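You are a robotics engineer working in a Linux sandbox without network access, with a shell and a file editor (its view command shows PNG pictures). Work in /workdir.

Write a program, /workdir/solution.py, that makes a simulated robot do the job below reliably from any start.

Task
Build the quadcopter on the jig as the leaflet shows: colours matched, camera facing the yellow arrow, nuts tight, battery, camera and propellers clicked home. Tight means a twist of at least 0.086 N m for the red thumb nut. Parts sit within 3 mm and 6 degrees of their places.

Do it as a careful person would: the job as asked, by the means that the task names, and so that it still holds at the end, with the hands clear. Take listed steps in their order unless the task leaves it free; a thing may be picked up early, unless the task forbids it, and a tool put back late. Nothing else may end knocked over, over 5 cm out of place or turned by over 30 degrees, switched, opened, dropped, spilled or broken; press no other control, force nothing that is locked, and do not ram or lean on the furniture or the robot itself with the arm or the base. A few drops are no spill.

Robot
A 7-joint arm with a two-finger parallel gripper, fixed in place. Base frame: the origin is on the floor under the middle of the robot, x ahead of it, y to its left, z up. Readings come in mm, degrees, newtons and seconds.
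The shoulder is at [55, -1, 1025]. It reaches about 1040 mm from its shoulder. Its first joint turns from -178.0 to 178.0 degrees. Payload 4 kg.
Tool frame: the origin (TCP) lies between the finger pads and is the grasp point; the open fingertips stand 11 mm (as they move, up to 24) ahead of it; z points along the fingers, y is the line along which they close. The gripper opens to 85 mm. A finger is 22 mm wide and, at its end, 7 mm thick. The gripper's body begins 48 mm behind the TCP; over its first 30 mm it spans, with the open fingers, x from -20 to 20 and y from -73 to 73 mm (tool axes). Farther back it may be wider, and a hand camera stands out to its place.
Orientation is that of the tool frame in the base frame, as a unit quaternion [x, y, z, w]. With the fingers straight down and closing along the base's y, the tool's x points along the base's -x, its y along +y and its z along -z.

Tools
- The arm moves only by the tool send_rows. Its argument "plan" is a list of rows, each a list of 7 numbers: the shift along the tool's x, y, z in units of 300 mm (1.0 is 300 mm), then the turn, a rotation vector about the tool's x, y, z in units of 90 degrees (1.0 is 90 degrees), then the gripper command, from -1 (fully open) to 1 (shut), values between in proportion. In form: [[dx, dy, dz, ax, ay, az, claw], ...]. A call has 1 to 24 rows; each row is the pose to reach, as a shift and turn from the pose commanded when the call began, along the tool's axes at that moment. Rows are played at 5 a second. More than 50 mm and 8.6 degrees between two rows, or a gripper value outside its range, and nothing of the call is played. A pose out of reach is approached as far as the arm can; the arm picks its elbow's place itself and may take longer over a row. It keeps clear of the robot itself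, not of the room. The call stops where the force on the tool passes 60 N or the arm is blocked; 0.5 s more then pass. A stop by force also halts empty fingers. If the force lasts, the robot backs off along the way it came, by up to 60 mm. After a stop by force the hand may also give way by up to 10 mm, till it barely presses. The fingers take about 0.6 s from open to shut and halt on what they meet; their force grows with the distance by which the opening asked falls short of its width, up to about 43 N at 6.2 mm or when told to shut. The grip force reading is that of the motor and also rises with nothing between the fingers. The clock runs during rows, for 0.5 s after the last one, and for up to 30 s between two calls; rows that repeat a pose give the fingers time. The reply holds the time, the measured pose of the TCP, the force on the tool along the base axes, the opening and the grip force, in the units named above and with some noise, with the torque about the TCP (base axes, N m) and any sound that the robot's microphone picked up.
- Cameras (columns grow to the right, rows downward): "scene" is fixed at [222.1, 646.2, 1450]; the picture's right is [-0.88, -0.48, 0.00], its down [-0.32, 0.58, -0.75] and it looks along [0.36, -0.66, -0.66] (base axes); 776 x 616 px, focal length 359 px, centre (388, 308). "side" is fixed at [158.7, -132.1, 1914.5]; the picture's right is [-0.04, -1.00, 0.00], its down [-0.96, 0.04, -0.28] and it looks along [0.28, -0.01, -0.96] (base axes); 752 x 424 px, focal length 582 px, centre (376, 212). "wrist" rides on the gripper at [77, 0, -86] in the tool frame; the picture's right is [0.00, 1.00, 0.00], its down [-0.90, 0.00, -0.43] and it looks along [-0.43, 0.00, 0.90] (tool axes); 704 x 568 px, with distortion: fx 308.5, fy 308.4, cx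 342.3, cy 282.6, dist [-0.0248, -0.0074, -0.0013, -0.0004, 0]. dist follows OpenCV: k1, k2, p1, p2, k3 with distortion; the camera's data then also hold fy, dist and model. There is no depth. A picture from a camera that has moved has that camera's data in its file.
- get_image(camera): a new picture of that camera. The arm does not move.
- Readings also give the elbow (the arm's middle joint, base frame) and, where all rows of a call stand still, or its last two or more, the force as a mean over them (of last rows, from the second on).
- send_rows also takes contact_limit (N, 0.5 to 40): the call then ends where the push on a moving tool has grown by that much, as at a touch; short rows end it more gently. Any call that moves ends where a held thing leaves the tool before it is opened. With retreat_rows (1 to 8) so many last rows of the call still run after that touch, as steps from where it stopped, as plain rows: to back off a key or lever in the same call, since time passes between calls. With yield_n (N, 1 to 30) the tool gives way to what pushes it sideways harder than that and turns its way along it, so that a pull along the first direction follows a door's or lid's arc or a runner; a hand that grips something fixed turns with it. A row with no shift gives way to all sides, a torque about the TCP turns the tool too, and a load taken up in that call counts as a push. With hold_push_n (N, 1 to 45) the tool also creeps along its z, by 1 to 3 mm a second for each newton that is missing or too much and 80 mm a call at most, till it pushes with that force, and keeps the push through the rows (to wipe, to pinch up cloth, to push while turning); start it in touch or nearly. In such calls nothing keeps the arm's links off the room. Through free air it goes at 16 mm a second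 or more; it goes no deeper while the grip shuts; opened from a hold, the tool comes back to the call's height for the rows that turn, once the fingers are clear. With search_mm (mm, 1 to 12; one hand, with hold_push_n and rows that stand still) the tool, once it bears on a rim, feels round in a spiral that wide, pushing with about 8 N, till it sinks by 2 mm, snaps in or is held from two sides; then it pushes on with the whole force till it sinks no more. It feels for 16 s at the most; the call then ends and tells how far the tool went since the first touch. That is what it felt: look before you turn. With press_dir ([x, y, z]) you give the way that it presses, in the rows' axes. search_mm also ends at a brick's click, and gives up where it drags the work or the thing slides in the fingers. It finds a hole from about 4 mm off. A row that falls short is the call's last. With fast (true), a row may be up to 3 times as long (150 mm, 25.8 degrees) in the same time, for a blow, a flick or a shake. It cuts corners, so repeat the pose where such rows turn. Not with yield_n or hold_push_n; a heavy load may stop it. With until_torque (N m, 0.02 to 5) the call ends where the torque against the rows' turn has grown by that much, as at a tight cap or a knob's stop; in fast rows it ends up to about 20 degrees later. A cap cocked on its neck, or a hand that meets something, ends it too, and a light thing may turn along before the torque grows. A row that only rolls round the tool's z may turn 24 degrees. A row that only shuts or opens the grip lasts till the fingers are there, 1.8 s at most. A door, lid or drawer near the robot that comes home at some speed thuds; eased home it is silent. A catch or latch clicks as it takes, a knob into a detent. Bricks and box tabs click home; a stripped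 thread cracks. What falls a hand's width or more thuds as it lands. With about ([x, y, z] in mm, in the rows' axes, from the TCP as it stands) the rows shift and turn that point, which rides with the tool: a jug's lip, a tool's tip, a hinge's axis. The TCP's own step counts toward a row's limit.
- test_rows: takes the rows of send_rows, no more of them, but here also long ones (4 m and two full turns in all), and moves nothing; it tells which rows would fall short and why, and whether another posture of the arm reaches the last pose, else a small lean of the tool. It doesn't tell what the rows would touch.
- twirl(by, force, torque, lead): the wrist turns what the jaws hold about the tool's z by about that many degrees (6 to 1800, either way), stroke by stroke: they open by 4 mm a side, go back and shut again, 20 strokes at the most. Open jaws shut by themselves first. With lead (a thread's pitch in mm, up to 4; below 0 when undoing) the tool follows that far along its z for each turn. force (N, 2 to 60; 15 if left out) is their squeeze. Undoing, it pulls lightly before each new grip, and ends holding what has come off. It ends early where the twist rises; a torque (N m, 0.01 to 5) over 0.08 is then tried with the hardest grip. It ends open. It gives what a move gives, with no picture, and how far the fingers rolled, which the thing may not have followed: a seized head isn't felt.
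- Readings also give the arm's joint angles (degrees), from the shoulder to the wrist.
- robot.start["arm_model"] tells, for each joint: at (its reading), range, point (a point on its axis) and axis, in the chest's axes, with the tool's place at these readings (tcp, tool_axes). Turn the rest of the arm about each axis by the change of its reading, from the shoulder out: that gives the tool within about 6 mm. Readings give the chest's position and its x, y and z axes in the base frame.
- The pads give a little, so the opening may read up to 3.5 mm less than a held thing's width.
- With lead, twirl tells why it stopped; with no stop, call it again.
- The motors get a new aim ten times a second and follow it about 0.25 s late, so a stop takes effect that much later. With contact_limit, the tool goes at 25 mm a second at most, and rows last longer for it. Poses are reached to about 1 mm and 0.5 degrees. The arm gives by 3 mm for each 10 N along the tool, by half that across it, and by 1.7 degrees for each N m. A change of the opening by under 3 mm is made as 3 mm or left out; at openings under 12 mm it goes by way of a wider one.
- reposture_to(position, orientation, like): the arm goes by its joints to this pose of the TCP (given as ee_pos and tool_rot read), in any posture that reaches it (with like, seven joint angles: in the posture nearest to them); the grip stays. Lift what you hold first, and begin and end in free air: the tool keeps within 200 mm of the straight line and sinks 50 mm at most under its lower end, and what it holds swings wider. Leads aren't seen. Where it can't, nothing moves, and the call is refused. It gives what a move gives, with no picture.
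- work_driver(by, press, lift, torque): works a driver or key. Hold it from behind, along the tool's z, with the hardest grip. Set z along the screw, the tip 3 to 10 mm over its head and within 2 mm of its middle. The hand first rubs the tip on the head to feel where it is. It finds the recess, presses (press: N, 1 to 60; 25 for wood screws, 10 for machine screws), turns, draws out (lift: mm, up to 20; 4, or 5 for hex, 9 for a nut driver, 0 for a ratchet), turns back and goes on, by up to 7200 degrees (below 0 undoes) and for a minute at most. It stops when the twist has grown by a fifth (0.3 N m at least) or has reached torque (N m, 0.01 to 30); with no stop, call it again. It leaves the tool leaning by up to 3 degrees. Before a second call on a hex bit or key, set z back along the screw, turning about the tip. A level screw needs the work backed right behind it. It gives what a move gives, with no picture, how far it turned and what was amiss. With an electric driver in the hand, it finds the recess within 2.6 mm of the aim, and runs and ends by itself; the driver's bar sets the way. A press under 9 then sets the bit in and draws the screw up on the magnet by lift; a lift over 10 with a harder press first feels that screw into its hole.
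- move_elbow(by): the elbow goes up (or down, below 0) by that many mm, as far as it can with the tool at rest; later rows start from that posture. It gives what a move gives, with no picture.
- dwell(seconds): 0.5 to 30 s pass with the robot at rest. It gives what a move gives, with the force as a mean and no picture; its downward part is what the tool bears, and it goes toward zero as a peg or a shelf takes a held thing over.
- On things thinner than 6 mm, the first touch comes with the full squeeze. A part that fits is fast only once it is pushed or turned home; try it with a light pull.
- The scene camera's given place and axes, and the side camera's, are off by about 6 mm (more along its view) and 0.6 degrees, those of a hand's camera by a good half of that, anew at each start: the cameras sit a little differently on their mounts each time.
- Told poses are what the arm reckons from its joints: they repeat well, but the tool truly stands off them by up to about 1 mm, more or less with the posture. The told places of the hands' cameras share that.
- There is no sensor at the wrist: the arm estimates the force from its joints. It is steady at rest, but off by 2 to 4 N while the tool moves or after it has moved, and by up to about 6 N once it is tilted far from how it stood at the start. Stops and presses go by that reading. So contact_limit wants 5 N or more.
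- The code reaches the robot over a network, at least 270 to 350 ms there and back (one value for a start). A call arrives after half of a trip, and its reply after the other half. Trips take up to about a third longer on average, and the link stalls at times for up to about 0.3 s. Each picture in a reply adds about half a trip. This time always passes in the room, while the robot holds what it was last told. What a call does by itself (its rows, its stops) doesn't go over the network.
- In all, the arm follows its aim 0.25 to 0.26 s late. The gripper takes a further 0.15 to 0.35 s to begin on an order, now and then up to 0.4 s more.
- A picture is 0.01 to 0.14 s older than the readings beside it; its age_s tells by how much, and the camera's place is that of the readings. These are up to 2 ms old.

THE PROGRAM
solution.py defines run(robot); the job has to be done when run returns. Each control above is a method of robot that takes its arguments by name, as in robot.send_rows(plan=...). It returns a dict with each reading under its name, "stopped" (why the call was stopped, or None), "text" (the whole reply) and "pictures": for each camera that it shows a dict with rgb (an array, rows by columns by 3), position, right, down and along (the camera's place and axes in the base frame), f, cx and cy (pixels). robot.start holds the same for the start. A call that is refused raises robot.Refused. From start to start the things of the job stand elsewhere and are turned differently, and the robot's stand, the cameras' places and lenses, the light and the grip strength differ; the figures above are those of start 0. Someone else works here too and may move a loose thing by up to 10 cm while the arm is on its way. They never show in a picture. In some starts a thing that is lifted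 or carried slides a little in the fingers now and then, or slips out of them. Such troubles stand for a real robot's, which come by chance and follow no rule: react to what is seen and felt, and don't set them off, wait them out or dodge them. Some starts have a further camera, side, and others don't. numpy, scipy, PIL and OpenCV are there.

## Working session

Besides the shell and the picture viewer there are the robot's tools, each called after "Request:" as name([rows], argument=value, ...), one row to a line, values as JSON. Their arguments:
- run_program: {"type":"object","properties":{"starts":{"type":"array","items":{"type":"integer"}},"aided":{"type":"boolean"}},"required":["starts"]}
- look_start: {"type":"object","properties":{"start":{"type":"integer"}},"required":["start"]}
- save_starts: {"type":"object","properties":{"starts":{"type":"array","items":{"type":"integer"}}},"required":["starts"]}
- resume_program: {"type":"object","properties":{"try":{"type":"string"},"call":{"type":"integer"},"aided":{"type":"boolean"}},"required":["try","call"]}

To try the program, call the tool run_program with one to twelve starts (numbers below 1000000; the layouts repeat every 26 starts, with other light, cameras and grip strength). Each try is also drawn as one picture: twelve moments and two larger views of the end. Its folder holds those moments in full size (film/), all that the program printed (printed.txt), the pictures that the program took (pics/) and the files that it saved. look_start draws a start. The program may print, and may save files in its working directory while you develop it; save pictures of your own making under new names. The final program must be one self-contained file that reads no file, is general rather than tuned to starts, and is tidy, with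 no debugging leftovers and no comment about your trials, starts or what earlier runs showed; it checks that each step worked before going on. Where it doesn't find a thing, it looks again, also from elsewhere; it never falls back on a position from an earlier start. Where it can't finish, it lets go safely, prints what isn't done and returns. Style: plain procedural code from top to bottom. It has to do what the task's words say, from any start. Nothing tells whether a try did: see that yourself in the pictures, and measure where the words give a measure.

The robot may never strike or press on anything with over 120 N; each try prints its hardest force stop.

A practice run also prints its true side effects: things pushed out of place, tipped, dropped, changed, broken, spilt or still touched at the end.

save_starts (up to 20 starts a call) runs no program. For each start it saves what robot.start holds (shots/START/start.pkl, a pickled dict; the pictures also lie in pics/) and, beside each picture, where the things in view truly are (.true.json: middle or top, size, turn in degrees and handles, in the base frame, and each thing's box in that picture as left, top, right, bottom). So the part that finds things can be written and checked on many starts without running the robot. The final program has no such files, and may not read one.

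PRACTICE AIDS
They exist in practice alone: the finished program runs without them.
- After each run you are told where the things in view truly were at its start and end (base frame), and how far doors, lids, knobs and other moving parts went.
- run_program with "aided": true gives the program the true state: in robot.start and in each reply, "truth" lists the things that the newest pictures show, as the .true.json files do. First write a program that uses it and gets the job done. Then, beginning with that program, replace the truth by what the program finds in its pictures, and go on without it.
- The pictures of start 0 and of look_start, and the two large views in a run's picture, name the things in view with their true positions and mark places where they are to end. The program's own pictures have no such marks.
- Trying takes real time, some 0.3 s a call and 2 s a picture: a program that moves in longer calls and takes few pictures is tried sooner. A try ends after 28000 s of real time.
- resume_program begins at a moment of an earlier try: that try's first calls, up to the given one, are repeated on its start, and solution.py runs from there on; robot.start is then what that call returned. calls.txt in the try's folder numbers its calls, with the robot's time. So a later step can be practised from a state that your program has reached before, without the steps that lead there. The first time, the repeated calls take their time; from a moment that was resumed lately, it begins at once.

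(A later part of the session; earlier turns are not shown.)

```bash
cd /workdir && cat src/h_planning.py src/j_job.py
```

```text
# ---------------------------------------------------------------- choosing a grip

LEAST_BITE = 3.2  # mm of a face that the pads must cover, or it springs out of them
FITS = ((9.0, 2.5, 0.0), (5.0, 0.5, 2.0))  # how much wider the fingers open, room beside them, cost


def askew(grip):
    """The grip as it stands before the fingers shut."""
    return dict(grip, tool=grip["skew"] @ grip["tool"])


def slanted(thing):
    """Grips on flat faces with the hand turned about the vertical: the thing swings round, or is held by its corners."""
    up, grips = thing["pose"][2, :3], []
    for grip, angle in itertools.product(thing["kind"]["grips"], (-30, -20, -10, 10, 20, 30)):
        if grip["flat"] and grip["tool"][:3, 2] @ up < -0.5:
            pivot, slant = pose(grip["centre"]), np.radians(abs(angle))
            grips.append(dict(grip, skew=pivot @ turn(*angle * up) @ inverse(pivot), cost=grip["cost"] + abs(angle) / 6,
                              slack=(grip["gap"] + 22 * np.sin(slant)) / np.cos(slant) - grip["gap"]))
    return grips


def clash(thing, grip, P, obstacles):
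    """What is in the hand's way when it takes or leaves the thing at pose P: a thing, "table" or None."""
    tool = P @ grip["tool"]
    wide, shut = hand_shape(round(grip["open"]), grip["room"]), hand_shape(round(grip["gap"]), grip["room"])
    if lowest(shut, tool) < TABLE + 0.7:
        return "table"
    for shape, T, more in ((wide, tool, [dict(thing, pose=P)]), (shut, tool, []), (wide, tool @ shift(z=-15), []),
                           (hand_shape(round(OPEN)), tool @ shift(z=-HOVER), []), (shut, lifted(tool, 25), [])):
        hit = in_the_way(shape, T, more + obstacles, 0.7)
        if hit:
            return hit
    return None


def over_it(thing, P, obstacles, heights, room):
    """A loose thing that is in the way when the thing goes straight up from P."""
    loose = [t for t in obstacles if not t["placed"]]
    return next(filter(None, (in_the_way(thing["kind"]["shape"], lifted(P, h), loose, room) for h in heights)), None)


def wood_risk(job, thing, grip, maps):
    """The cost of fingertips that go down over the wooden racks and rests."""
    half, reach = grip["open"] / 2, tip_reach(grip["gap"])
    tips = [(x, side * y, reach) for x in (-12, 0, 12) for y in (grip["gap"] / 2 + 1, half + 8) for side in (-1, 1)]
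    points = apply(thing["pose"] @ grip["tool"], tips)
    risky = (points[:, 2] < TABLE + 18.5) & (np.abs(apply(inverse(job.jig["pose"]), points)[:, :2]).max(axis=1) > 126)
    for view, values in maps:
        risky &= ~(sample(values, project(view, apply(inverse(view["pose"]), points))) < 0.5)
    lie = levelled(thing["kind"], thing["pose"])[1]
    under = apply(lie["pose"] @ grip["tool"], tips)[:, 2] < 0.3
    return 3.0 * risky.any() + 4.0 * (risky & under).any()


def plan_grip(job, thing, grips, goals, obstacles, steepest):
    """The best grip that suits both where the thing lies and one of the goals, with that goal; or None."""
    P, held = thing["pose"], np.array([grip["tool"] for grip in grips])
    tools = [P @ np.array([grip["skew"] for grip in grips]) @ held] + [goal @ held for goal in goals]
    leans = np.degrees(np.arccos(np.clip([-T[:, 2, 2] for T in tools], -1, 1)))
    again = sum((np.linalg.norm((tools[0] - T)[:, :3, 3], axis=1) < 20) & ((tools[0] * T)[:, :3, :3].sum(axis=(1, 2)) > 2.8)
                for T in thing["tried"])
    costs = np.array([grip["cost"] for grip in grips]) + 2.5 * again + leans[0] / 30 + leans[1:] / 12
    costs[(leans[0] > 56) | (leans[1:] > steepest)] = np.inf
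    maps = [(view, paint_map(view, "wood")) for view in thing["views"]]

    @functools.lru_cache(maxsize=None)
    def strain(place, index):
        T = tools[place][index]
        stands = ((T, 1), (T @ shift(z=-HOVER), 1), (T @ shift(z=-HOVER - 30), 0), (lifted(T, 30), 0.5))
        if not all(reachable(job, U, spare) for U, spare in stands):
            return np.inf
        joints = joints_for(job, T)[0]
        return (joints[6] / 150) ** 2 + max(24 - joints[5], joints[5] - 90, 0) / 8

    def variant(index, fit, back):
        grip = grips[index]
        return dict(grip, tool=grip["tool"] @ shift(z=-back), bite=grip["bite"] - back, room=fit[1],
                    open=min(grip["gap"] + grip["slack"] + fit[0], OPEN))

    @functools.lru_cache(maxsize=None)
    def taking(*choice):
        grip = askew(variant(*choice))
        return np.inf if clash(thing, grip, P, obstacles) else wood_risk(job, thing, grip, maps)

    best, least, budget, useless = None, np.inf, 1500, set()
    for g, index in zip(*np.unravel_index(np.argsort(costs, axis=None), costs.shape)):
        if costs[g, index] >= least or budget < 0:
            break
        bite = grips[index]["bite"]
        backs = np.linspace(0, bite - max(LEAST_BITE + 0.8, 0.45 * bite), 7)
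        if index in useless or strain(0, index) == np.inf or taking(index, FITS[1], backs[-1]) == np.inf:
            useless.add(index)
        if index in useless or strain(g + 1, index) == np.inf:
            continue
        budget -= 1
        hit = clash(thing, variant(index, FITS[1], backs[-1]), goals[g], obstacles)
        if hit == "table":
            useless.add(index)
        if hit:
            continue
        for fit, back in itertools.product(FITS, backs):
            cost = costs[g, index] + strain(0, index) + strain(g + 1, index) + fit[2] + 3 * back / bite
            grip = variant(index, fit, back)
            if cost < least and cost + taking(index, fit, back) < least and not clash(thing, grip, goals[g], obstacles):
                best, least = (grip, goals[g]), cost + taking(index, fit, back)
    log("plan", thing["name"], least, budget, best and (best[0]["centre"], best[0]["room"], round(lean_of(P @ askew(best[0])["tool"])), round(lean_of(best[1] @ best[0]["tool"])), round(apart(best[0]["skew"], UPRIGHT)[1]), round(best[0]["bite"], 1), apply(inverse(best[0]["tool"]), best[0]["centre"])[0].round(), round(heading(best[0]["tool"][:3, 1]))))  #D
    return best


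def handy(job, T):
    """Whether a thing at this pose stands upright, or lies so that the hand can lean over it from either end."""
    ends = [pose(T[:3, 3]) @ turn(z=heading(T[:3, 2]) + end) @ turn(y=-45) @ turn(x=180) for end in (0, 180)]
    return abs(T[2, 2]) > 0.5 or all(reachable(job, lifted(U, 15), 1.3) for U in ends)


def bare_table(job, thing, slack):
    """Spots where the thing could lie, what each costs in room and reach, and a tree of all that isn't bare table."""
    points = patch(job.bench, -600, 600, -400, 300, 6)
    bare = shown(job.survey, [paint_map(view, "white") for view in job.survey], points) > 0.7
    taken = [apply(t["pose"], t["kind"]["shape"]["rim"]) for t in others(job, thing)]
    tree = cKDTree(np.vstack([points[~bare]] + taken)[:, :2])
    spots = points[bare]
    room = tree.query(spots[:, :2])[0]
    radius = np.linalg.norm((spots - job.shoulder)[:, :2], axis=1)
    costs = (np.linalg.norm(spots - thing["pose"][:3, 3], axis=1) / 6 + np.linalg.norm(spots - job.jig["pose"][:3, 3], axis=1) / 8
             + 3 * np.maximum(0.5 * thing["kind"]["shape"]["radius"] + 50 - room, 0) + 3 * np.maximum(np.abs(radius - 545) - slack, 0))
    return spots, costs, tree


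def parking_places(job, thing, lie):
    """Poses on bare table, well within reach, for a thing that has to be put down."""
    spots, costs, tree = bare_table(job, thing, 110 if lie["pose"][2, 2] > 0.5 else 45)
    places = []
    for _ in range(4):
        spot = spots[costs.argmin()]
        costs[np.linalg.norm(spots - spot, axis=1) < 70] = np.inf
        poses = [pose(spot) @ turn(z=yaw) @ lie["pose"] for yaw in range(0, 360, 15)]
        places += [T for T in poses if handy(job, T) and tree.query(apply(T, thing["kind"]["shape"]["corners"])[:, :2])[0].min() > 12]
    return places


def on_edge(thing, goal, tilt, fall):
    """The goal tipped back towards the way the thing lies now, so that it comes to rest by itself."""
    tipped = nudged(goal, np.r_[0, 0, 0, tilt * np.cross(goal[:3, :3] @ thing["pose"][2, :3], UP)])
    return lifted(tipped, TABLE + fall - lowest(thing["kind"]["shape"], tipped))


def on_top(job, thing, gap):
    """The tool's poses that have the fingertips on the middle of the thing's top, the upright ones first."""
    P, shape, rest, hand = thing["pose"], thing["kind"]["shape"], others(job, thing), hand_shape(gap)
    above = UP * max(shape["box"][0, 2] + 2, 0) + 99 * P[2, :3]
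    top = apply(P, above) - UP * cast(shape, above, -P[2:3, :3])[0][0]
    tools = []
    for lean, yaw in itertools.product((0, 15, 30, 45), (0, 180, 90, 270, 45, 135, 225, 315)):
        T = turn(z=heading(top - job.shoulder)) @ turn(y=-lean) @ turn(z=yaw) @ turn(x=180)
        tips = apply(T, hand["corners"])
        tools.append(pose(top - tips[tips[:, 2] < tips[:, 2].min() + 0.1].mean(axis=0)) @ T)
    return [T for T in tools if reachable(job, T) and reachable(job, T @ shift(z=-HOVER))
            and not any(in_the_way(hand, T @ shift(z=-back), rest, 0.2) for back in (0, 20))]


def plan_slide(job, thing):
    """The tool's pose with the shut fingertips on top of the thing, and the shift that takes it to a freer place; or None."""
    P, shape, rest, hand, tools = thing["pose"], thing["kind"]["shape"], others(job, thing), hand_shape(0), on_top(job, thing, 0)
    spots, costs, tree = bare_table(job, thing, 110)
    shifts = (spots - P[:3, 3]) * (1, 1, 0)
    lengths = np.linalg.norm(shifts, axis=1)
    costs += job.chance.uniform(0, 15, len(costs)) + np.where(np.abs(lengths - 80) < 55, lengths / 2, np.inf)
    for index in np.argsort(costs)[:np.isfinite(costs).sum()]:
        steps = [pose(shifts[index] * share + 2 * UP) for share in np.linspace(0, 1, int(lengths[index] / 7))[1:]]
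        points = apply(steps[-1] @ P, shape["corners"])
        if tree.query(points[:, :2])[0].min() > 5 and not any(in_the_way(shape, S @ P, rest, -0.5) for S in steps):
            for T in tools:
                if reachable(job, steps[-1] @ T) and not any(in_the_way(hand, S @ T, rest, 2.0) for S in steps):
                    return T, pose(shifts[index])
    return None
# ---------------------------------------------------------------- fitting the parts

TWIST = 0.18  # N m, twice what counts as tight
THREAD = 2160  # degrees that a nut turns on its way down
FORCES = (12, 22, 33, 45)  # N
SINK = 0.8  # mm that the fingers may have to go lower than reckoned


def line_up(job, base, seat):
    """Holds the thing over its seat, sees how both really stand, and returns the tool's pose for the seat."""
    travel(job, lifted(base["pose"] @ seat @ inverse(job.in_hand), job.held["kind"]["entry"] + 12))
    view = look(job)
    if not see_in_hand(job, view):
        raise RuntimeError(f"the {job.held['name']} has slid in the fingers")
    error, held = UPRIGHT, dict(job.held, pose=view["tool"] @ job.in_hand)
    for thing in [job.jig] + [base] * (base["name"] in ("plate", "deck")):
        T, support = fit_pose(thing["kind"], [view], error @ thing["pose"], (0.4, 0.4, 0.02, 0.005, 0.005, 0.02), (5, 3, 2),
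                              others(job, thing, job.held) + [held])
        log("base", thing["name"], support, offset(T, error @ thing["pose"]))  #D
        if support > SEEN + 0.1:
            error = T @ inverse(thing["pose"])
    return error @ base["pose"] @ seat @ inverse(job.in_hand)


def lower_onto(job, base, seat):
    """Lowers the held thing until it rests where it should, feeling round for the way in where it doesn't."""
    kind = job.held["kind"]
    job.clicked = False
    for _ in range(2):
        at = line_up(job, base, seat)
        move(job, lifted(at, kind["entry"] + 5))
        feel_to(job, lifted(at, -3))
        log("lowered", job.held["name"], offset(job.tool, at))  #D
        if job.tool[2, 3] - at[2, 3] > kind["proud"] + 2 and not job.clicked:
            press(job, 10, search_mm=3)
            log("searched", job.held["name"], offset(job.tool, at))  #D
        if job.clicked or job.tool[2, 3] - at[2, 3] < min((kind["proud"] + kind["entry"]) / 2, kind["proud"] + 4):
            return
        ease_off(job)
        move(job, lifted(job.aim, at[2, 3] - job.aim[2, 3] + kind["entry"] + 12))
    raise RuntimeError(f"the {job.held['name']} doesn't go in")


def click_home(job, goal):
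    """Presses the held thing ever harder until it clicks, at last with the fingertips on its top. Returns whether it is home."""
    thing = job.held
    for force in FORCES:
        if not job.clicked:
            press(job, force)
    let_go(job, job.grip["open"])
    thing["pose"] = goal
    for at in [] if job.clicked else on_top(job, thing, 7)[:1]:
        touch_top(job, at, 7)
        for force in (22, 45):
            if not job.clicked:
                press(job, force)
        draw_back(job)
    return job.clicked


def over_nut(job, point, gap, roll):
    """The upright tool with its fingertips at this point, and the last joint near this angle."""
    poses = [pose(point) @ turn(z=yaw) @ turn(x=180) @ shift(z=-tip_reach(gap)) for yaw in range(0, 360, 10)]
    return min(poses, key=lambda T: abs(joints_for(job, T)[0][6] - roll))


def twirl(job, point, by):
    """Twirls a nut by about this angle, or until it binds for good. Returns how far it went, and whether it binds.

    The fingertips keep their height. They go lower after slipping off the nut, and higher after binding early."""
    way, turned, binds = np.sign(by), 0.0, False
    for _ in range(9):
        set_gap(job, 28)
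        goal = over_nut(job, point, 17, 75 * way)
        play(job, sweep(job, job.aim, goal) + [goal])
        reply = take_in(job, job.robot.twirl(by=720 * way, force=15, torque=TWIST if way > 0 else 3 * TWIST, lead=0.2 * way))
        job.aim, job.claw = job.tool, 1 - 2 * job.gap / OPEN
        turned, again, binds = turned + abs(reply["fingers rolled"]), binds, "twist" in (reply["stopped"] or "")
        if turned >= abs(by) or (binds and (again or turned > 0.8 * THREAD)):
            break
        point = point + UP * 0.7 * (binds - (job.gap < 10))
    return turned, binds


def screw_home(job, goal):
    """Twirls the held nut down its stud, with the fingertips just above the deck's walls. Returns whether it is tight.

    A nut that binds early or never is undone again, so that it can be lifted off."""
    point = np.r_[(job.tool @ job.in_hand)[:2, 3], goal[2, 3] + 2.8]
    ease_off(job)
    job.held["pose"], job.held = goal, None
    turned, binds = twirl(job, point, 2 * THREAD)
    log("twirled", turned, binds)  #D
    tight = binds and turned > 0.65 * THREAD
    if not tight:
        twirl(job, point, -min(turned, THREAD) - 360)
    set_gap(job, 28)
    draw_back(job)
    return tight


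def in_views(job, views):
    """The step from where things are held to stand to where these pictures show them, as told by the jig."""
    T, support = fit_pose(job.jig["kind"], views, job.jig["pose"], (1, 1, 0.02, 0.005, 0.005, 0.05), (6, 4, 2, 2), others(job, job.jig))
    log("jig", support, offset(T, job.jig["pose"])[[0, 1, 5]])  #D
    return T @ inverse(job.jig["pose"]) if support > SEEN + 0.1 else UPRIGHT


def follow(job, thing, views, error):
    """Notes how a fitted part stands within its play."""
    T, support = fit_pose(thing["kind"], views, error @ thing["pose"], (1, 1, 0.02, 0.005, 0.005, 0.5), (6, 4, 2, 2), others(job, thing))
    log("follow", thing["name"], support, offset(inverse(error) @ T, thing["pose"])[[0, 1, 5]])  #D
    if support > SEEN + 0.1:
        thing["pose"] = inverse(error) @ T
    return support


def is_off(thing, T, place, height_counts=1.0):
    off = offset(T, place)
    turned = abs(off[5]) > 5 and thing["name"] != "nut"
    return turned or np.linalg.norm(off[:3] * (1, 1, height_counts)) > 2.8 or np.linalg.norm(off[3:5]) > 4


def sits(job, thing, base, seat):
    """Looks whether a part is in its place, and notes how it and its bearer stand."""
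    views = look_at(job, thing["pose"][:3, 3])
    error = in_views(job, views)
    if base is not job.jig:
        follow(job, base, views, error)
    thing["pose"] = base["pose"] @ seat
    follow(job, thing, views, error)
    T, support = refine(thing["kind"], views, error @ thing["pose"], others(job, thing))
    log("seated", thing["name"], support, offset(T, error @ base["pose"] @ seat))  #D
    return support > SEEN and not is_off(thing, T, error @ base["pose"] @ seat)


def check_work(job):
    """After a mishap over the unscrewed frame: takes a part that is clearly elsewhere, and all later ones, for loose again."""
    views = look_at(job, job.jig["pose"][:3, 3], 230)
    error = in_views(job, views)
    for index, part in enumerate(job.fitted[1:], 1):
        support = follow(job, dict(part), views, error)
        if support < SURE:
            T, elsewhere = locate(dict(part["kind"], heights=ANY_HEIGHT), views, others(job, part), around(part["pose"][:3, 3], 60),
                                  part["kind"]["lies"][:1], [part["pose"]])
            log("check", part["name"], support, elsewhere, T is not None and offset(T, part["pose"]))  #D
            if elsewhere > max(support + 0.2, SURE) and is_off(part, T, error @ part["pose"], 0.4):
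                part["pose"] = T
                for thing in job.fitted[index:]:
                    thing["placed"], thing["dropped"] = False, True
                del job.fitted[index:]
                return


def recover(job, height):
    """Leaves the hand empty and clear of the work."""
    for _ in range(2):
        try:
            ease_off(job)
            if job.held:
                park(job)
            play(job, line(job.aim, raised(job, job.aim, TABLE + height)))
            return
        except (RuntimeError, job.robot.Refused) as trouble:
            print("While letting go:", trouble)


def fit_part(job, name, base, seat):
    """Brings a part of this kind to its seat, given in the frame of the part that bears it, and makes it fast."""
    if "propeller" in name:
        views = look_at(job, (base["pose"] @ seat)[:3, 3])
        follow(job, base, views, in_views(job, views))
    thing = next_part(job, name)
    kind = thing["kind"]
    inspect(job, thing)
    if thing["misses"] > 2:
        return slide_away(job, thing)
    if thing["upside down"]:
        return turn_over(job, thing)
    goals = [lifted(base["pose"] @ seat @ turn(z=angle), -SINK) for angle in range(0, 360, max(kind["period"], 30))]
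    goal = take(job, thing, kind["grips"], goals, 0, 21.0 if name == "nut" else 56.0)
    if goal is None:
        return set_aside(job, thing)
    if job.marks is None:
        raise RuntimeError(f"the {name} doesn't sit in the fingers as it should")
    goal = lifted(goal, SINK)
    lower_onto(job, base, inverse(base["pose"]) @ goal)
    if kind["proud"]:
        home = screw_home(job, goal) if name == "nut" else click_home(job, goal)
    else:
        let_go(job, job.grip["open"])
        home = sits(job, thing, base, seat)
    # A propeller looks the same from both sides, but clicks home only the right way up.
    thing["upside down"] = "propeller" in name and thing["dropped"] and not home
    thing["placed"], thing["dropped"] = home, not home
    if not home:
        raise RuntimeError(f"the {name} isn't home")
    job.fitted.append(thing)
    if kind["proud"] and not sits(job, thing, base, seat):
        print(f"The {name} is fast, but the pictures don't bear out its place.")


# ---------------------------------------------------------------- the job

PARTS = (("green propeller", 2), ("orange propeller", 2), ("green arm", 2), ("orange arm", 2), ("battery", 1),
         ("nut", 4), ("deck", 1), ("plate", 1), ("camera", 1))
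COLOURS = ("green", "orange") * 2
# The leaflet's steps: the part, the step whose part bears it (0 is the jig), and its seat there.
STEPS = ([("plate", 0, shift(z=10.35))]
         + [(colour + " arm", 1, turn(z=angle) @ shift(76, 0, 3)) for angle, colour in zip(CORNERS, COLOURS)]
         + [("deck", 1, shift(z=8))]
         + [("nut", 6, turn(z=angle) @ shift(STUD_RADIUS, 0, 10)) for angle in CORNERS]
         + [("battery", 6, shift(0, -12, 16.1)), ("camera", 6, shift(0, 55, 17.4))]
         + [(colour + " propeller", 2 + i, shift(MOTOR_X, 0, 27.4)) for i, colour in enumerate(COLOURS)])


def set_up(job):
    for offset_angle in (0, 12, -6):
        try:
            find_bench(job, survey(job, offset_angle))
            break
        except (RuntimeError, job.robot.Refused) as trouble:
            print("Looking again:", trouble)
            job.jig = None
    else:
        raise LookupError("the jig and its leaflet aren't to be seen")
    job.things += [{"name": name, "kind": job.kit[name], "pose": None, "placed": False, "dropped": False, "upside down": False,
                    "misses": 0, "tried": [], "views": []} for name, count in PARTS for _ in range(count)]
    take_stock(job)


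def build(job):
    job.fitted, tries, mishap = [job.jig], [0] * len(STEPS), False
    while len(job.fitted) <= len(STEPS):
        step = len(job.fitted) - 1
        name, bearer, seat = STEPS[step]
        tries[step] += 1
        if tries[step] > 24:
            raise LookupError(f"the {name} can't be fitted")
        try:
            job.stirred = False
            if mishap:
                mishap = False
                check_work(job)
            else:
                fit_part(job, name, job.fitted[bearer], seat)
                log("STEP", len(job.fitted) - 1, name, truth_of(job, name))  #D
        except (RuntimeError, ValueError, job.robot.Refused) as trouble:
            print("Trying again:", trouble)
            log("TROUBLE", trouble, "" if type(trouble) is RuntimeError else traceback.format_exc())  #D
            recover(job, 60)
            mishap = job.stirred and step > 0 and all(thing["name"] != "nut" for thing in job.fitted)


def run(robot):
    job = start_job(robot)
    try:
        set_up(job)
        build(job)
        print("The quadcopter is built.")
    except Exception as trouble:
        log("END", traceback.format_exc())  #D
        print(f"Not done: {trouble}. Not fitted:", ", ".join(thing["name"] for thing in job.things if not thing["placed"]))
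    recover(job, 180)
```

```bash
cd /workdir && cat src/d_kit.py src/c_fitting.py dev/t_a.py dev/offline.py dev/hooks.py
```

```text
# ---------------------------------------------------------------- the kinds of things

UPRIGHT, OVER = np.eye(4), turn(x=180)
ON_SIDES, ON_ENDS = [turn(y=90), turn(y=-90)], [turn(x=90), turn(x=-90)]
ASIDES = (0, -3.5, 3.5, -7, 7)


def spread_out(points, count):
    return points[np.random.default_rng(0).permutation(len(points))[:count]]


def make_lie(shape, T, key, period):
    """A way of lying on a level top, with points on each paint and beside it as seen from above."""
    T = shift(z=-apply(T, shape["corners"])[:, 2].min()) @ T
    pitch = max(1.2, shape["radius"] / 35)
    axis = np.arange(-shape["radius"] - 6 * pitch, shape["radius"] + 6 * pitch, pitch)
    grid = np.stack(np.meshgrid(axis, axis, [0.0]), -1)[:, :, 0]
    eye = 1e5 * UP
    reach, which, _ = cast(shape, apply(inverse(T), eye), (grid - eye).reshape(-1, 3) @ T[:3, :3])
    paints = np.where(np.isfinite(reach), shape["paint"][which], "").reshape(grid.shape[:2])
    heights = (eye[2] * (1 - np.minimum(reach, 1))).reshape(paints.shape)
    probes, mark = [], None
    for paint in sorted(set(paints.ravel()) & (set(HUES) | {"black", "white"})):
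        outside, nearest = distance_transform_edt(paints != paint, return_indices=True)
        depth = distance_transform_edt(paints == paint)
        points = grid + heights[tuple(nearest)][..., None] * UP
        beside = spread_out(points[(outside >= 2.5) & (outside <= 5)], 40)
        if paint == "white":
            probes.append(("rim", spread_out(points[depth == 1], 40), beside))
            beside = beside[:0]
        probes.append((paint, spread_out(points[depth > 0], 40), beside))
        if paint == key:
            middle = np.linalg.norm(points - points[depth > 0].mean(axis=0), axis=2)
            mark = points.reshape(-1, 3)[(depth - 0.01 * middle).argmax()]
    step = np.clip(400 / shape["radius"], 4, 10)
    return {"pose": T, "probes": probes, "mark": mark, "yaws": np.arange(0, period, step)}


def jaw(centre, across, width, half_length, half_height, bite, cost=0.0, skews=(0,), asides=(0,), frame=UPRIGHT):
    """The grips on two faces, given their middle, the heading of the line between them, their size and the best bite.

    A grip is the tool's pose in the thing's frame. With skew, the pads meet the faces at an angle and square them up;
    with aside, they take them off their own middle."""
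    grips = []
    for flip, pitch, skew, aside in itertools.product((0, 180), range(-180, 180, 5), skews, asides):
        sine, cosine = np.abs(np.sin(np.radians([pitch, 90 - pitch])))
        depth = bite - half_height * cosine - half_length * sine
        hand = shift(*centre) @ frame @ turn(z=across - 90 + flip) @ turn(y=pitch) @ turn(x=180)
        grips.append({"tool": hand @ shift(aside, 0, depth - tip_reach(width)), "skew": hand @ turn(x=skew) @ inverse(hand),
                      "gap": width, "slack": 0.0, "flat": half_length > 0, "bite": bite, "centre": centre,
                      "cost": cost + abs(skew) / 3 + abs(aside) / 6 - 0.01 * inverse(hand)[0, 3]})
    return grips


def make_kind(solids, key, period=360, turns=(), heights=(0,), grips=(), entry=0.0, proud=0.0):
    """key: the paint that gives it away; period: its symmetry; turns: its other ways of lying; heights: what it may lie on;
    entry: how far above its place it can first meet anything; proud: where it rests until it is pressed or screwed home."""
    shape = make_shape(solids, 2.0 if len(grips) else 4.0)
    lies = [make_lie(shape, UPRIGHT, key, period)] + [make_lie(shape, T, key, period if T is OVER else 360) for T in turns]
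    return {"shape": shape, "key": key, "period": period, "lies": lies, "heights": heights,
            "grips": grips, "entry": entry, "proud": proud}


def make_kit():
    ends = jaw((0, 57, 1.5), 0, 36, 11, 1.5, 6, 1.0) + jaw((0, -57, 1.5), 0, 36, 11, 1.5, 6, 1.0)
    studs = [j for a in range(0, 360, 90) for j in jaw(apply(turn(z=a), (0, 30, 10)), a, 65, 0, 6.5, 11, 3.0)]
    walls = jaw((0, 0, 7.5), 0, 36.8, 11, 4.5, 8) + [j for a in (0, 90) for j in jaw((0, 55, 7), a, 27, 11, 3.9, 7, 1.0)]
    bell = [j for a in range(-90, 90, 15) for j in jaw((MOTOR_X, 0, 17.9), a, 28, 0, 5.5, 11, abs(a) / 30)]
    cell = (jaw((0, 0, 0), 0, 29.4, 11, 11, 14) + jaw((0, 0, 0), 90, 68, 11, 12, 14, 2.0)
            + jaw((0, 0, 0), 0, 26, 11, 12, 14, frame=ON_SIDES[0]))
    case = (jaw((0, 0, 2), 0, 20, 9, 11, 15) + jaw((0, 4.15, 5.1), 90, 28.3, 4.5, 4.5, 12, 0.5, asides=ASIDES)
            + jaw((0, 0, 0), 0, 28.8, 9, 9, 14, frame=ON_SIDES[0]))
    hub = jaw((0, 0, 0), 90, 14.1, 0, 4, 6.5, skews=range(-24, 25, 4)) + jaw((0, 0, 0), 90, 14.1, 0, 4, 6.5, 2.0, asides=(-9, 9))
    kit = {"jig": make_kind(jig_solids(("green", "orange") * 2), "green"),
           "leaflet": dict(make_kind(leaflet_solids(), "wood"), berth=12),
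           "plate": make_kind(plate_solids(), "black", 180, (), (0, 9, 17),
                              jaw((0, 0, 1.5), 0, 50.3, 0, 1.5, 6) + ends + studs, 7),
           "deck": make_kind(deck_solids(), "black", 360, (), (0, 9, 17), walls + [dict(j, cost=j["cost"] + 2) for j in ends], 9),
           "nut": make_kind(nut_solids(), "red", 1, [OVER, ON_SIDES[0]], (0, 8.6),
                            [j for a in range(0, 180, 15) for j in jaw((0, 0, 2.3), a, 17.4, 0, 4.7, 8, asides=ASIDES)], 9, 4.5),
           "battery": make_kind(battery_solids(), "blue", 180, ON_SIDES + [OVER], (0, 9), cell, 9, 2.2),
           "camera": make_kind(camera_solids(), "black", 360, ON_SIDES + [OVER, ON_ENDS[0]], (0, 9), case, 8, 1.5)}
    for colour in ("green", "orange"):
        kit[colour + " arm"] = make_kind(arm_solids(colour), colour, 360, ON_ENDS, (0, 9), bell, 17)
        kit[colour + " propeller"] = make_kind(propeller_solids(colour), colour, 180, ON_ENDS[:1], (0, 9, 20), hub, 13, 1.5)
    return kit
# ---------------------------------------------------------------- pictures

def make_view(picture):
    """A picture with its colours scaled so that the table top is (1, 1, 1)."""
    rgb = picture["rgb"].astype(np.float32)
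    sample = rgb[::4, ::4].reshape(-1, 3)
    top, low = sample.max(axis=1), sample.min(axis=1)
    pale = (top - low < 0.2 * top) & (top > 0.6 * np.percentile(top, 95))
    white = np.median(sample[pale], axis=0) if pale.any() else np.full(3, 200.0)
    level = max(white.mean(), 0.9 * np.percentile(top, 90))
    u, _, v = np.linalg.svd(np.array([picture["right"], picture["down"], picture["along"]]).T)
    return {"rgb": rgb / np.float32(white * level / white.mean()), "told": pose(picture["position"], u @ v),
            "focal": np.array([picture["f"], picture.get("fy", picture["f"])]),
            "centre": np.array([picture["cx"], picture["cy"]]), "dist": picture.get("dist", np.zeros(5)),
            "hidden": np.zeros(rgb.shape[:2], np.uint8), "paints": {}}


def project(view, points):
    """Pixels of points given in the camera's frame."""
    depth = np.maximum(points[..., 2], 1e-3)
    x, y = points[..., 0] / depth, points[..., 1] / depth
    k1, k2, p1, p2, k3 = view["dist"]
    r = np.minimum(x * x + y * y, 3.0)
    scale = 1 + r * (k1 + r * (k2 + r * k3))
    xy, xx, yy = np.clip(x * y, -3, 3), np.minimum(x * x, 3), np.minimum(y * y, 3)
    bent = np.stack([x * scale + 2 * p1 * xy + p2 * (r + 2 * xx), y * scale + p1 * (r + 2 * yy) + 2 * p2 * xy], -1)
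    return np.clip(bent * view["focal"] + view["centre"], -9000, 9000)


def sample(image, pixels):
    flat = pixels.reshape(-1, 2).astype(np.float32)
    count = len(flat)
    grid = np.resize(flat, (count // 256 + 1, 256, 2))
    values = cv2.remap(image, grid, None, cv2.INTER_LINEAR, borderMode=cv2.BORDER_REPLICATE)
    return values.reshape(-1, *image.shape[2:])[:count].reshape(pixels.shape[:-1] + image.shape[2:])


def in_sight(view, pixels):
    rows, columns = view["hidden"].shape
    inside = (pixels[..., 0] > 4) & (pixels[..., 0] < columns - 5) & (pixels[..., 1] > 4) & (pixels[..., 1] < rows - 5)
    return inside & (sample(view["hidden"], pixels) == 0)


HUES = {"red": (-20, 8, 0.35), "orange": (8, 25, 0.5), "wood": (25, 42, 0.22), "yellow": (42, 62, 0.3),
        "green": (85, 165, 0.28), "blue": (200, 245, 0.28)}


def likeness(rgb, paint):
    """From 0 to 1: how well these colours suit a paint."""
    hsv = cv2.cvtColor(np.float32(rgb).reshape(-1, 1, 3), cv2.COLOR_RGB2HSV).reshape(rgb.shape)
    hue, value = hsv[..., 0], hsv[..., 2]
    vivid = hsv[..., 1] * value / (value + 0.06)

    def above(x, limit, soft):
        return np.clip(0.5 + (x - limit) / soft, 0, 1)

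    if paint in HUES:
        low, high, least = HUES[paint]
        off = np.abs((hue - (low + high) / 2 + 180) % 360 - 180)
        return above(-off, (low - high) / 2, 4) * above(vivid, 0.9 * least, 0.12)
    if paint == "black":
        return above(-vivid, -0.25, 0.15) * above(-value, -0.55, 0.25)
    if paint == "dark":
        return above(-value, -0.6, 0.25)
    if paint == "grey":
        return above(-vivid, -0.25, 0.15)
    if paint == "white":
        return above(-vivid, -0.18, 0.1) * above(value, 0.5, 0.25)
    return np.ones_like(value)


# ---------------------------------------------------------------- fitting shapes to edges

def outline(view, shape, T, blockers=()):
    """The shape's edge points that show at pose T (camera frame), with the paint on either side."""
    eye = inverse(T)[:3, 3]
    ray = shape["point"] - eye
    front1, front2 = (shape["n1"] * ray).sum(1) < 0, (shape["n2"] * ray).sum(1) < 0
    crease = front1 & front2 & ((shape["n1"] * shape["n2"]).sum(1) < 0.5)
    index = np.flatnonzero((front1 != front2) | crease)
    index = index[in_sight(view, project(view, apply(T, shape["point"][index])))]
    if len(index):
        index = index[cast(shape, eye, ray[index])[0] > 1 - 0.15 / np.linalg.norm(ray[index], axis=1)]
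    blockers = [(other, inverse(U) @ T) for other, U in blockers]
    for other, local in blockers:
        if len(index):
            index = index[cast(other, apply(local, eye), ray[index] @ local[:3, :3].T)[0] > 0.997]
    if not len(index):
        return None
    ray, tangent = ray[index], shape["tangent"][index]
    across = unit(np.cross(ray, tangent))
    across *= np.sign(((shape["n1"] + shape["n2"])[index] * across).sum(1, keepdims=True) + 1e-9)
    step = across * np.linalg.norm(ray, axis=1, keepdims=True) * 1.2 / view["focal"][0]
    sides = []
    for rays in (ray - step, ray + step):
        reach, which, normal = cast(shape, eye, rays)
        sides.append((np.where(np.isfinite(reach), shape["paint"][which], ""), normal))
    (inner, n_in), (outer, n_out) = sides
    same = inner == outer
    keep = (inner != "") & (inner != "steel") & (outer != "steel") & (~same | ((n_in * n_out).sum(1) < 0.5))
    nearest, behind = np.full(len(index), np.inf), np.full(len(index), "")
    for other, local in blockers:
        reach, which, _ = cast(other, apply(local, eye), (ray + step) @ local[:3, :3].T)
        nearest, behind = np.minimum(reach, nearest), np.where(reach < nearest, other["paint"][which], behind)
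    keep &= (outer != "") | (behind != inner)
    if not keep.any():
        return None
    return {"point": shape["point"][index[keep]], "tangent": tangent[keep], "across": across[keep],
            "inner": inner[keep], "outer": outer[keep], "border": ~same[keep]}


def find_edges(view, edges, T, span):
    """For each edge point the likeliest edge in the picture within span pixels across it."""
    pixel = project(view, apply(T, edges["point"]))
    along = unit(project(view, apply(T, edges["point"] + 0.1 * edges["tangent"])) - pixel)
    normal = along[:, ::-1] * (1, -1)
    outward = project(view, apply(T, edges["point"] + 0.1 * edges["across"])) - pixel
    normal *= np.sign((normal * outward).sum(1, keepdims=True))
    steps = np.arange(-2 * span - 5, 2 * span + 6) / 2
    line = pixel[:, None] + steps[None, :, None] * normal[:, None]
    colours = sum(sample(view["rgb"], line + k * along[:, None]) for k in (-1, 0, 1)) / 3
    slope = np.linalg.norm(colours[:, 5:-3] - colours[:, 3:-5], axis=2)
    inside, outside = colours[:, :-8], colours[:, 8:]
    suits = np.ones_like(slope)
    for paint in set(edges["inner"]):
        rows = edges["inner"] == paint
        suits[rows] = likeness(inside[rows], paint)
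        if paint in ("black", "dark"):
            rows = rows & edges["border"]
            suits[rows] *= outside[rows].max(axis=2) > 1.1 * inside[rows].max(axis=2)
        elif paint != "white":
            suits[rows] *= 1 - 0.7 * likeness(outside[rows], paint) * edges["border"][rows, None]
    for paint in set(edges["outer"]) - {""}:
        rows = edges["outer"] == paint
        suits[rows] *= 0.2 + 0.8 * likeness(outside[rows], paint)
    left, middle, right = slope[:, :-2], slope[:, 1:-1], slope[:, 2:]
    wide = np.linalg.norm(outside - inside, axis=2)[:, 1:-1]
    sharp = np.clip((middle / (wide + 1e-6) - 0.25) / 0.1, 0, 1)
    strength = np.where((middle >= left) & (middle > right), suits[:, 1:-1] * sharp * middle / (middle + 0.05), 0)
    strength *= (middle > 0.02) & in_sight(view, line[:, 5:-5])
    steps = steps[5:-5]
    best = (strength * np.exp(-0.5 * (steps / span) ** 2)).argmax(axis=1)
    rows = np.arange(len(best))
    a, b, c = left[rows, best], middle[rows, best], right[rows, best]
    where = steps[best] + 0.25 * np.clip((c - a) / np.maximum(2 * b - a - c, 1e-9), -1, 1)
    weight = strength[rows, best] * np.where(edges["border"], 1.0, 0.4)
    return pixel + where[:, None] * normal, normal, np.where(strength[rows, best] > 0.15, weight, 0.0)


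def as_seen(view, edges, T):
    """Those edge points that the picture bears out, each moved to where exactly it shows."""
    target, normal, weight = find_edges(view, edges, T, 2)
    here, beside = (project(view, apply(T, edges["point"] + k * edges["across"])) for k in (0, 1))
    way = ((target - here) * normal).sum(1) / np.maximum(((beside - here) * normal).sum(1), 0.1)
    return {key: values[weight > 0] for key, values in dict(edges, point=edges["point"] + way[:, None] * edges["across"]).items()}


def fit_edges(edges_at, views, place, spread, spans):
    """Least squares over the pictures. In camera k the pose is T = place(x, k) and edges_at(T, k) show; x has the prior spread.

    Returns x and the share of the outline that lies on edges."""
    spread = np.asarray(spread, float)
    x, support = np.zeros(len(spread)), 0.0
    for span in spans:
        found = []
        for k, view in enumerate(views):
            T = place(x, k)
            edges = edges_at(T, k)
            if edges:
                found.append((k, edges, *find_edges(view, edges, T, span)))
        if not found:
            return x, 0.0

        def misses(y):
            return np.concatenate([((project(views[k], apply(place(y, k), edges["point"])) - target) * normal).sum(1)
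                                   for k, edges, target, normal, _ in found])

        weight = np.concatenate([f[4] for f in found])
        border = np.concatenate([f[1]["border"] for f in found])
        miss = misses(x)
        jacobian = np.stack([(misses(x + 0.01 * e) - miss) / 0.01 for e in np.eye(len(x))], axis=1)
        step = np.zeros(len(x))
        for scale in np.array([0.6, 0.4, 0.25, 0.2, 0.2]) * span:
            robust = weight / (1 + ((miss + jacobian @ step) / max(scale, 0.6)) ** 2) ** 2
            step = -np.linalg.solve(jacobian.T @ (jacobian * robust[:, None]) + np.diag(spread ** -2),
                                    jacobian.T @ (robust * miss) + x / spread ** 2)
        x = x + step
        support = float(((np.abs(miss + jacobian @ step) < 1.0) & (weight > 0))[border].sum() / max(border.sum(), 20))
    return x, support
from offline import *
import devfit; G=devfit._G
job=load('032',168); vs=[pic(job,160),pic(job,162)]
things=[t for t in vs[0]['things'] if t['pose'] is not None]
nut=min((t for t in things if t['name']=='nut'),key=lambda t:abs(t['pose'][0,3]-513)+abs(t['pose'][1,3]+184))
rest=[t for t in things if t is not nut]; k=KIT['nut']
print(nut['pose'].round(2))
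DEBUG.clear(); T,s=locate(k,vs,rest,around(nut['pose'][:3,3],15,2.0),k['lies'],[nut['pose']])
for sc,su,U in DEBUG: print(sc,su,U[:3,3].round(1),U[:3,2].round(2))
for z in (754,756,758):
    U,s=refine(k,vs,pose((514.5,-185,z)),rest); print('from truth',s,U[:3,3],U[:3,2])
ims=[]
for v in vs:
    for U in (pose((514.5,-185,756)),T):
        im=plain(v).copy(); e=outline(v,k['shape'],inverse(v['pose'])@U); p=project(v,apply(inverse(v['pose'])@U,e['point'])); c=p.mean(0).astype(int)
        im=cv2.resize(im[c[1]-30:c[1]+30,c[0]-30:c[0]+30],None,fx=6,fy=6,interpolation=cv2.INTER_CUBIC)
        for q in p: cv2.circle(im,tuple(((q-c+30.5)*6).astype(int).tolist()),2,(0,255,0),-1)
        ims.append(im)
mont(ims,'view/a.png',4)
from devfit import *
from truths import truth
KIT=make_kit()
def load(run,s=None):
    d=glob.glob(f'/workdir/runs/{run}_start{"*" if s is None else s}')[0]; st=pickle.load(open(d+'/state.pkl','rb'))
    if os.path.exists(d+'/stock.job'):
        j=pickle.load(open(d+'/stock.job','rb')); st['things']=[(t['name'],t['pose'],t['placed']) for t in j['things']]; st['camera']=j['camera']
    job=SimpleNamespace(kit=KIT,things=[],jig=None,leaflet=None,survey=[],held=None,in_hand=None,claw=-1.0,gap=85.,shoulder=st['shoulder'],camera=st['camera'],told_camera=st['told_camera'],dir=d,st=st)
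    for n,P,pl in st['things']:
        if n in('jig','leaflet'): t=dict(name=n,kind=KIT[n],pose=P,placed=True); setattr(job,n,t); job.things.append(t)
    return job
def pic(job,n):
    v=make_view(load_pic(sorted(glob.glob(f'{job.dir}/pics/*_wrist.png'),key=lambda f:int(f.split('/')[-1].split('_')[0]))[list(job.st['views']).index(n)-len(job.st['views'])])); v.update(job.st['views'][n]); v['n']=n
    v['tool']=pose(v['tool'][:3,3],v['told'][:3,:3]@job.told_camera[:3,:3].T)
    v['things']=[dict(name=a,kind=KIT[a],pose=P,placed=pl) for a,P,pl in v['things']]
    return mount_view(job,v)
def pics(job): return [pic(job,n) for n in job.st['views']]
def plain(v): return (np.clip(v['rgb'][...,::-1]*0.8,0,1)*255).astype(np.uint8)
# dev-only helpers, appended to solution.py by build.py
import pickle, time, traceback, os
np.set_printoptions(precision=2, suppress=True, linewidth=220)
_LOG = {}
def log(*a):
    if 'f' not in _LOG: _LOG['f'] = open('log.txt', 'w')
    print(*[round(float(x), 2) if isinstance(x, (float, np.floating)) else x for x in a], file=_LOG['f'], flush=True)
_STD = ('stopped','text','clock','ee_pos','tool_rot','contact_force','moment','finger_gap','gripper_force','joint angles','elbow',"joints allow a turn about the tool's z of",'chest position','chest axes','pictures','arm_model','truth')
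def log_reply(job, r):
    import sys
    f = sys._getframe(2); names = []
    while f and len(names) < 3: names.append(f.f_code.co_name); f = f.f_back
    _LOG['n'] = _LOG.get('n', -1) + 1
    log('   .', _LOG['n'], '<'.join(n for n in names if n != 'play'), r['clock'], r['ee_pos'], 'F', r['contact_force'], 'gap', r['finger_gap'], r['gripper_force'], 'q', [round(q) for q in r['joint angles']], (r.get('stopped') or '').replace('the force on the tool changed by as much as was asked; the commanded pose now lies on the row\'s line, as far along as the tool got','touch'), {k: v for k, v in r.items() if k not in _STD and k != 'mean force' and not k.startswith(('stopped','out of reach','stops so'))} or '')
def log_view(job, view):
    _LOG['n'] += 1; view['n'] = _LOG['n']
    _LOG.setdefault('views', {})[view['n']] = dict(gap=view['gap'], tool=view['tool'], things=[(t['name'], t['pose'], t.get('placed')) for t in job.things], held=job.held and job.held['name'], in_hand=job.in_hand)
    log('   pic', view['n']); dump(job)
def dump(job):
    pickle.dump(dict(camera=job.camera, told_camera=job.told_camera, shoulder=job.shoulder, views=_LOG.get('views'), things=[(t['name'], t['pose'], t.get('placed')) for t in job.things]), open('state.pkl', 'wb'))
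DEBUG = []
def truth_of(job, name): return round(time.time() - _LOG.setdefault('t0', time.time())), round(time.process_time())
def save_job(job, name):
    d = dict(vars(job)); d.pop('robot'); d.pop('kit'); d['n'] = _LOG['n']
    d['survey'] = [dict(v, rgb=np.float16(v['rgb']), paints={}) for v in job.survey]
    for t in job.things: t['views'] = []
    pickle.dump(d, open(name + '.job', 'wb')); log('SAVED', name, _LOG['n'])
def load_job(robot, path):
    import glob
    d = pickle.load(open(glob.glob('/workdir/runs/' + path + '.job')[0], 'rb')); job = SimpleNamespace(robot=robot, kit=make_kit(), **d)
    for v in job.survey: v['rgb'] = np.float32(v['rgb'])
    for t in job.things: t['kind'] = job.kit[t['name']]
    _LOG['n'] = 0; job.clicked = False
    return job
```

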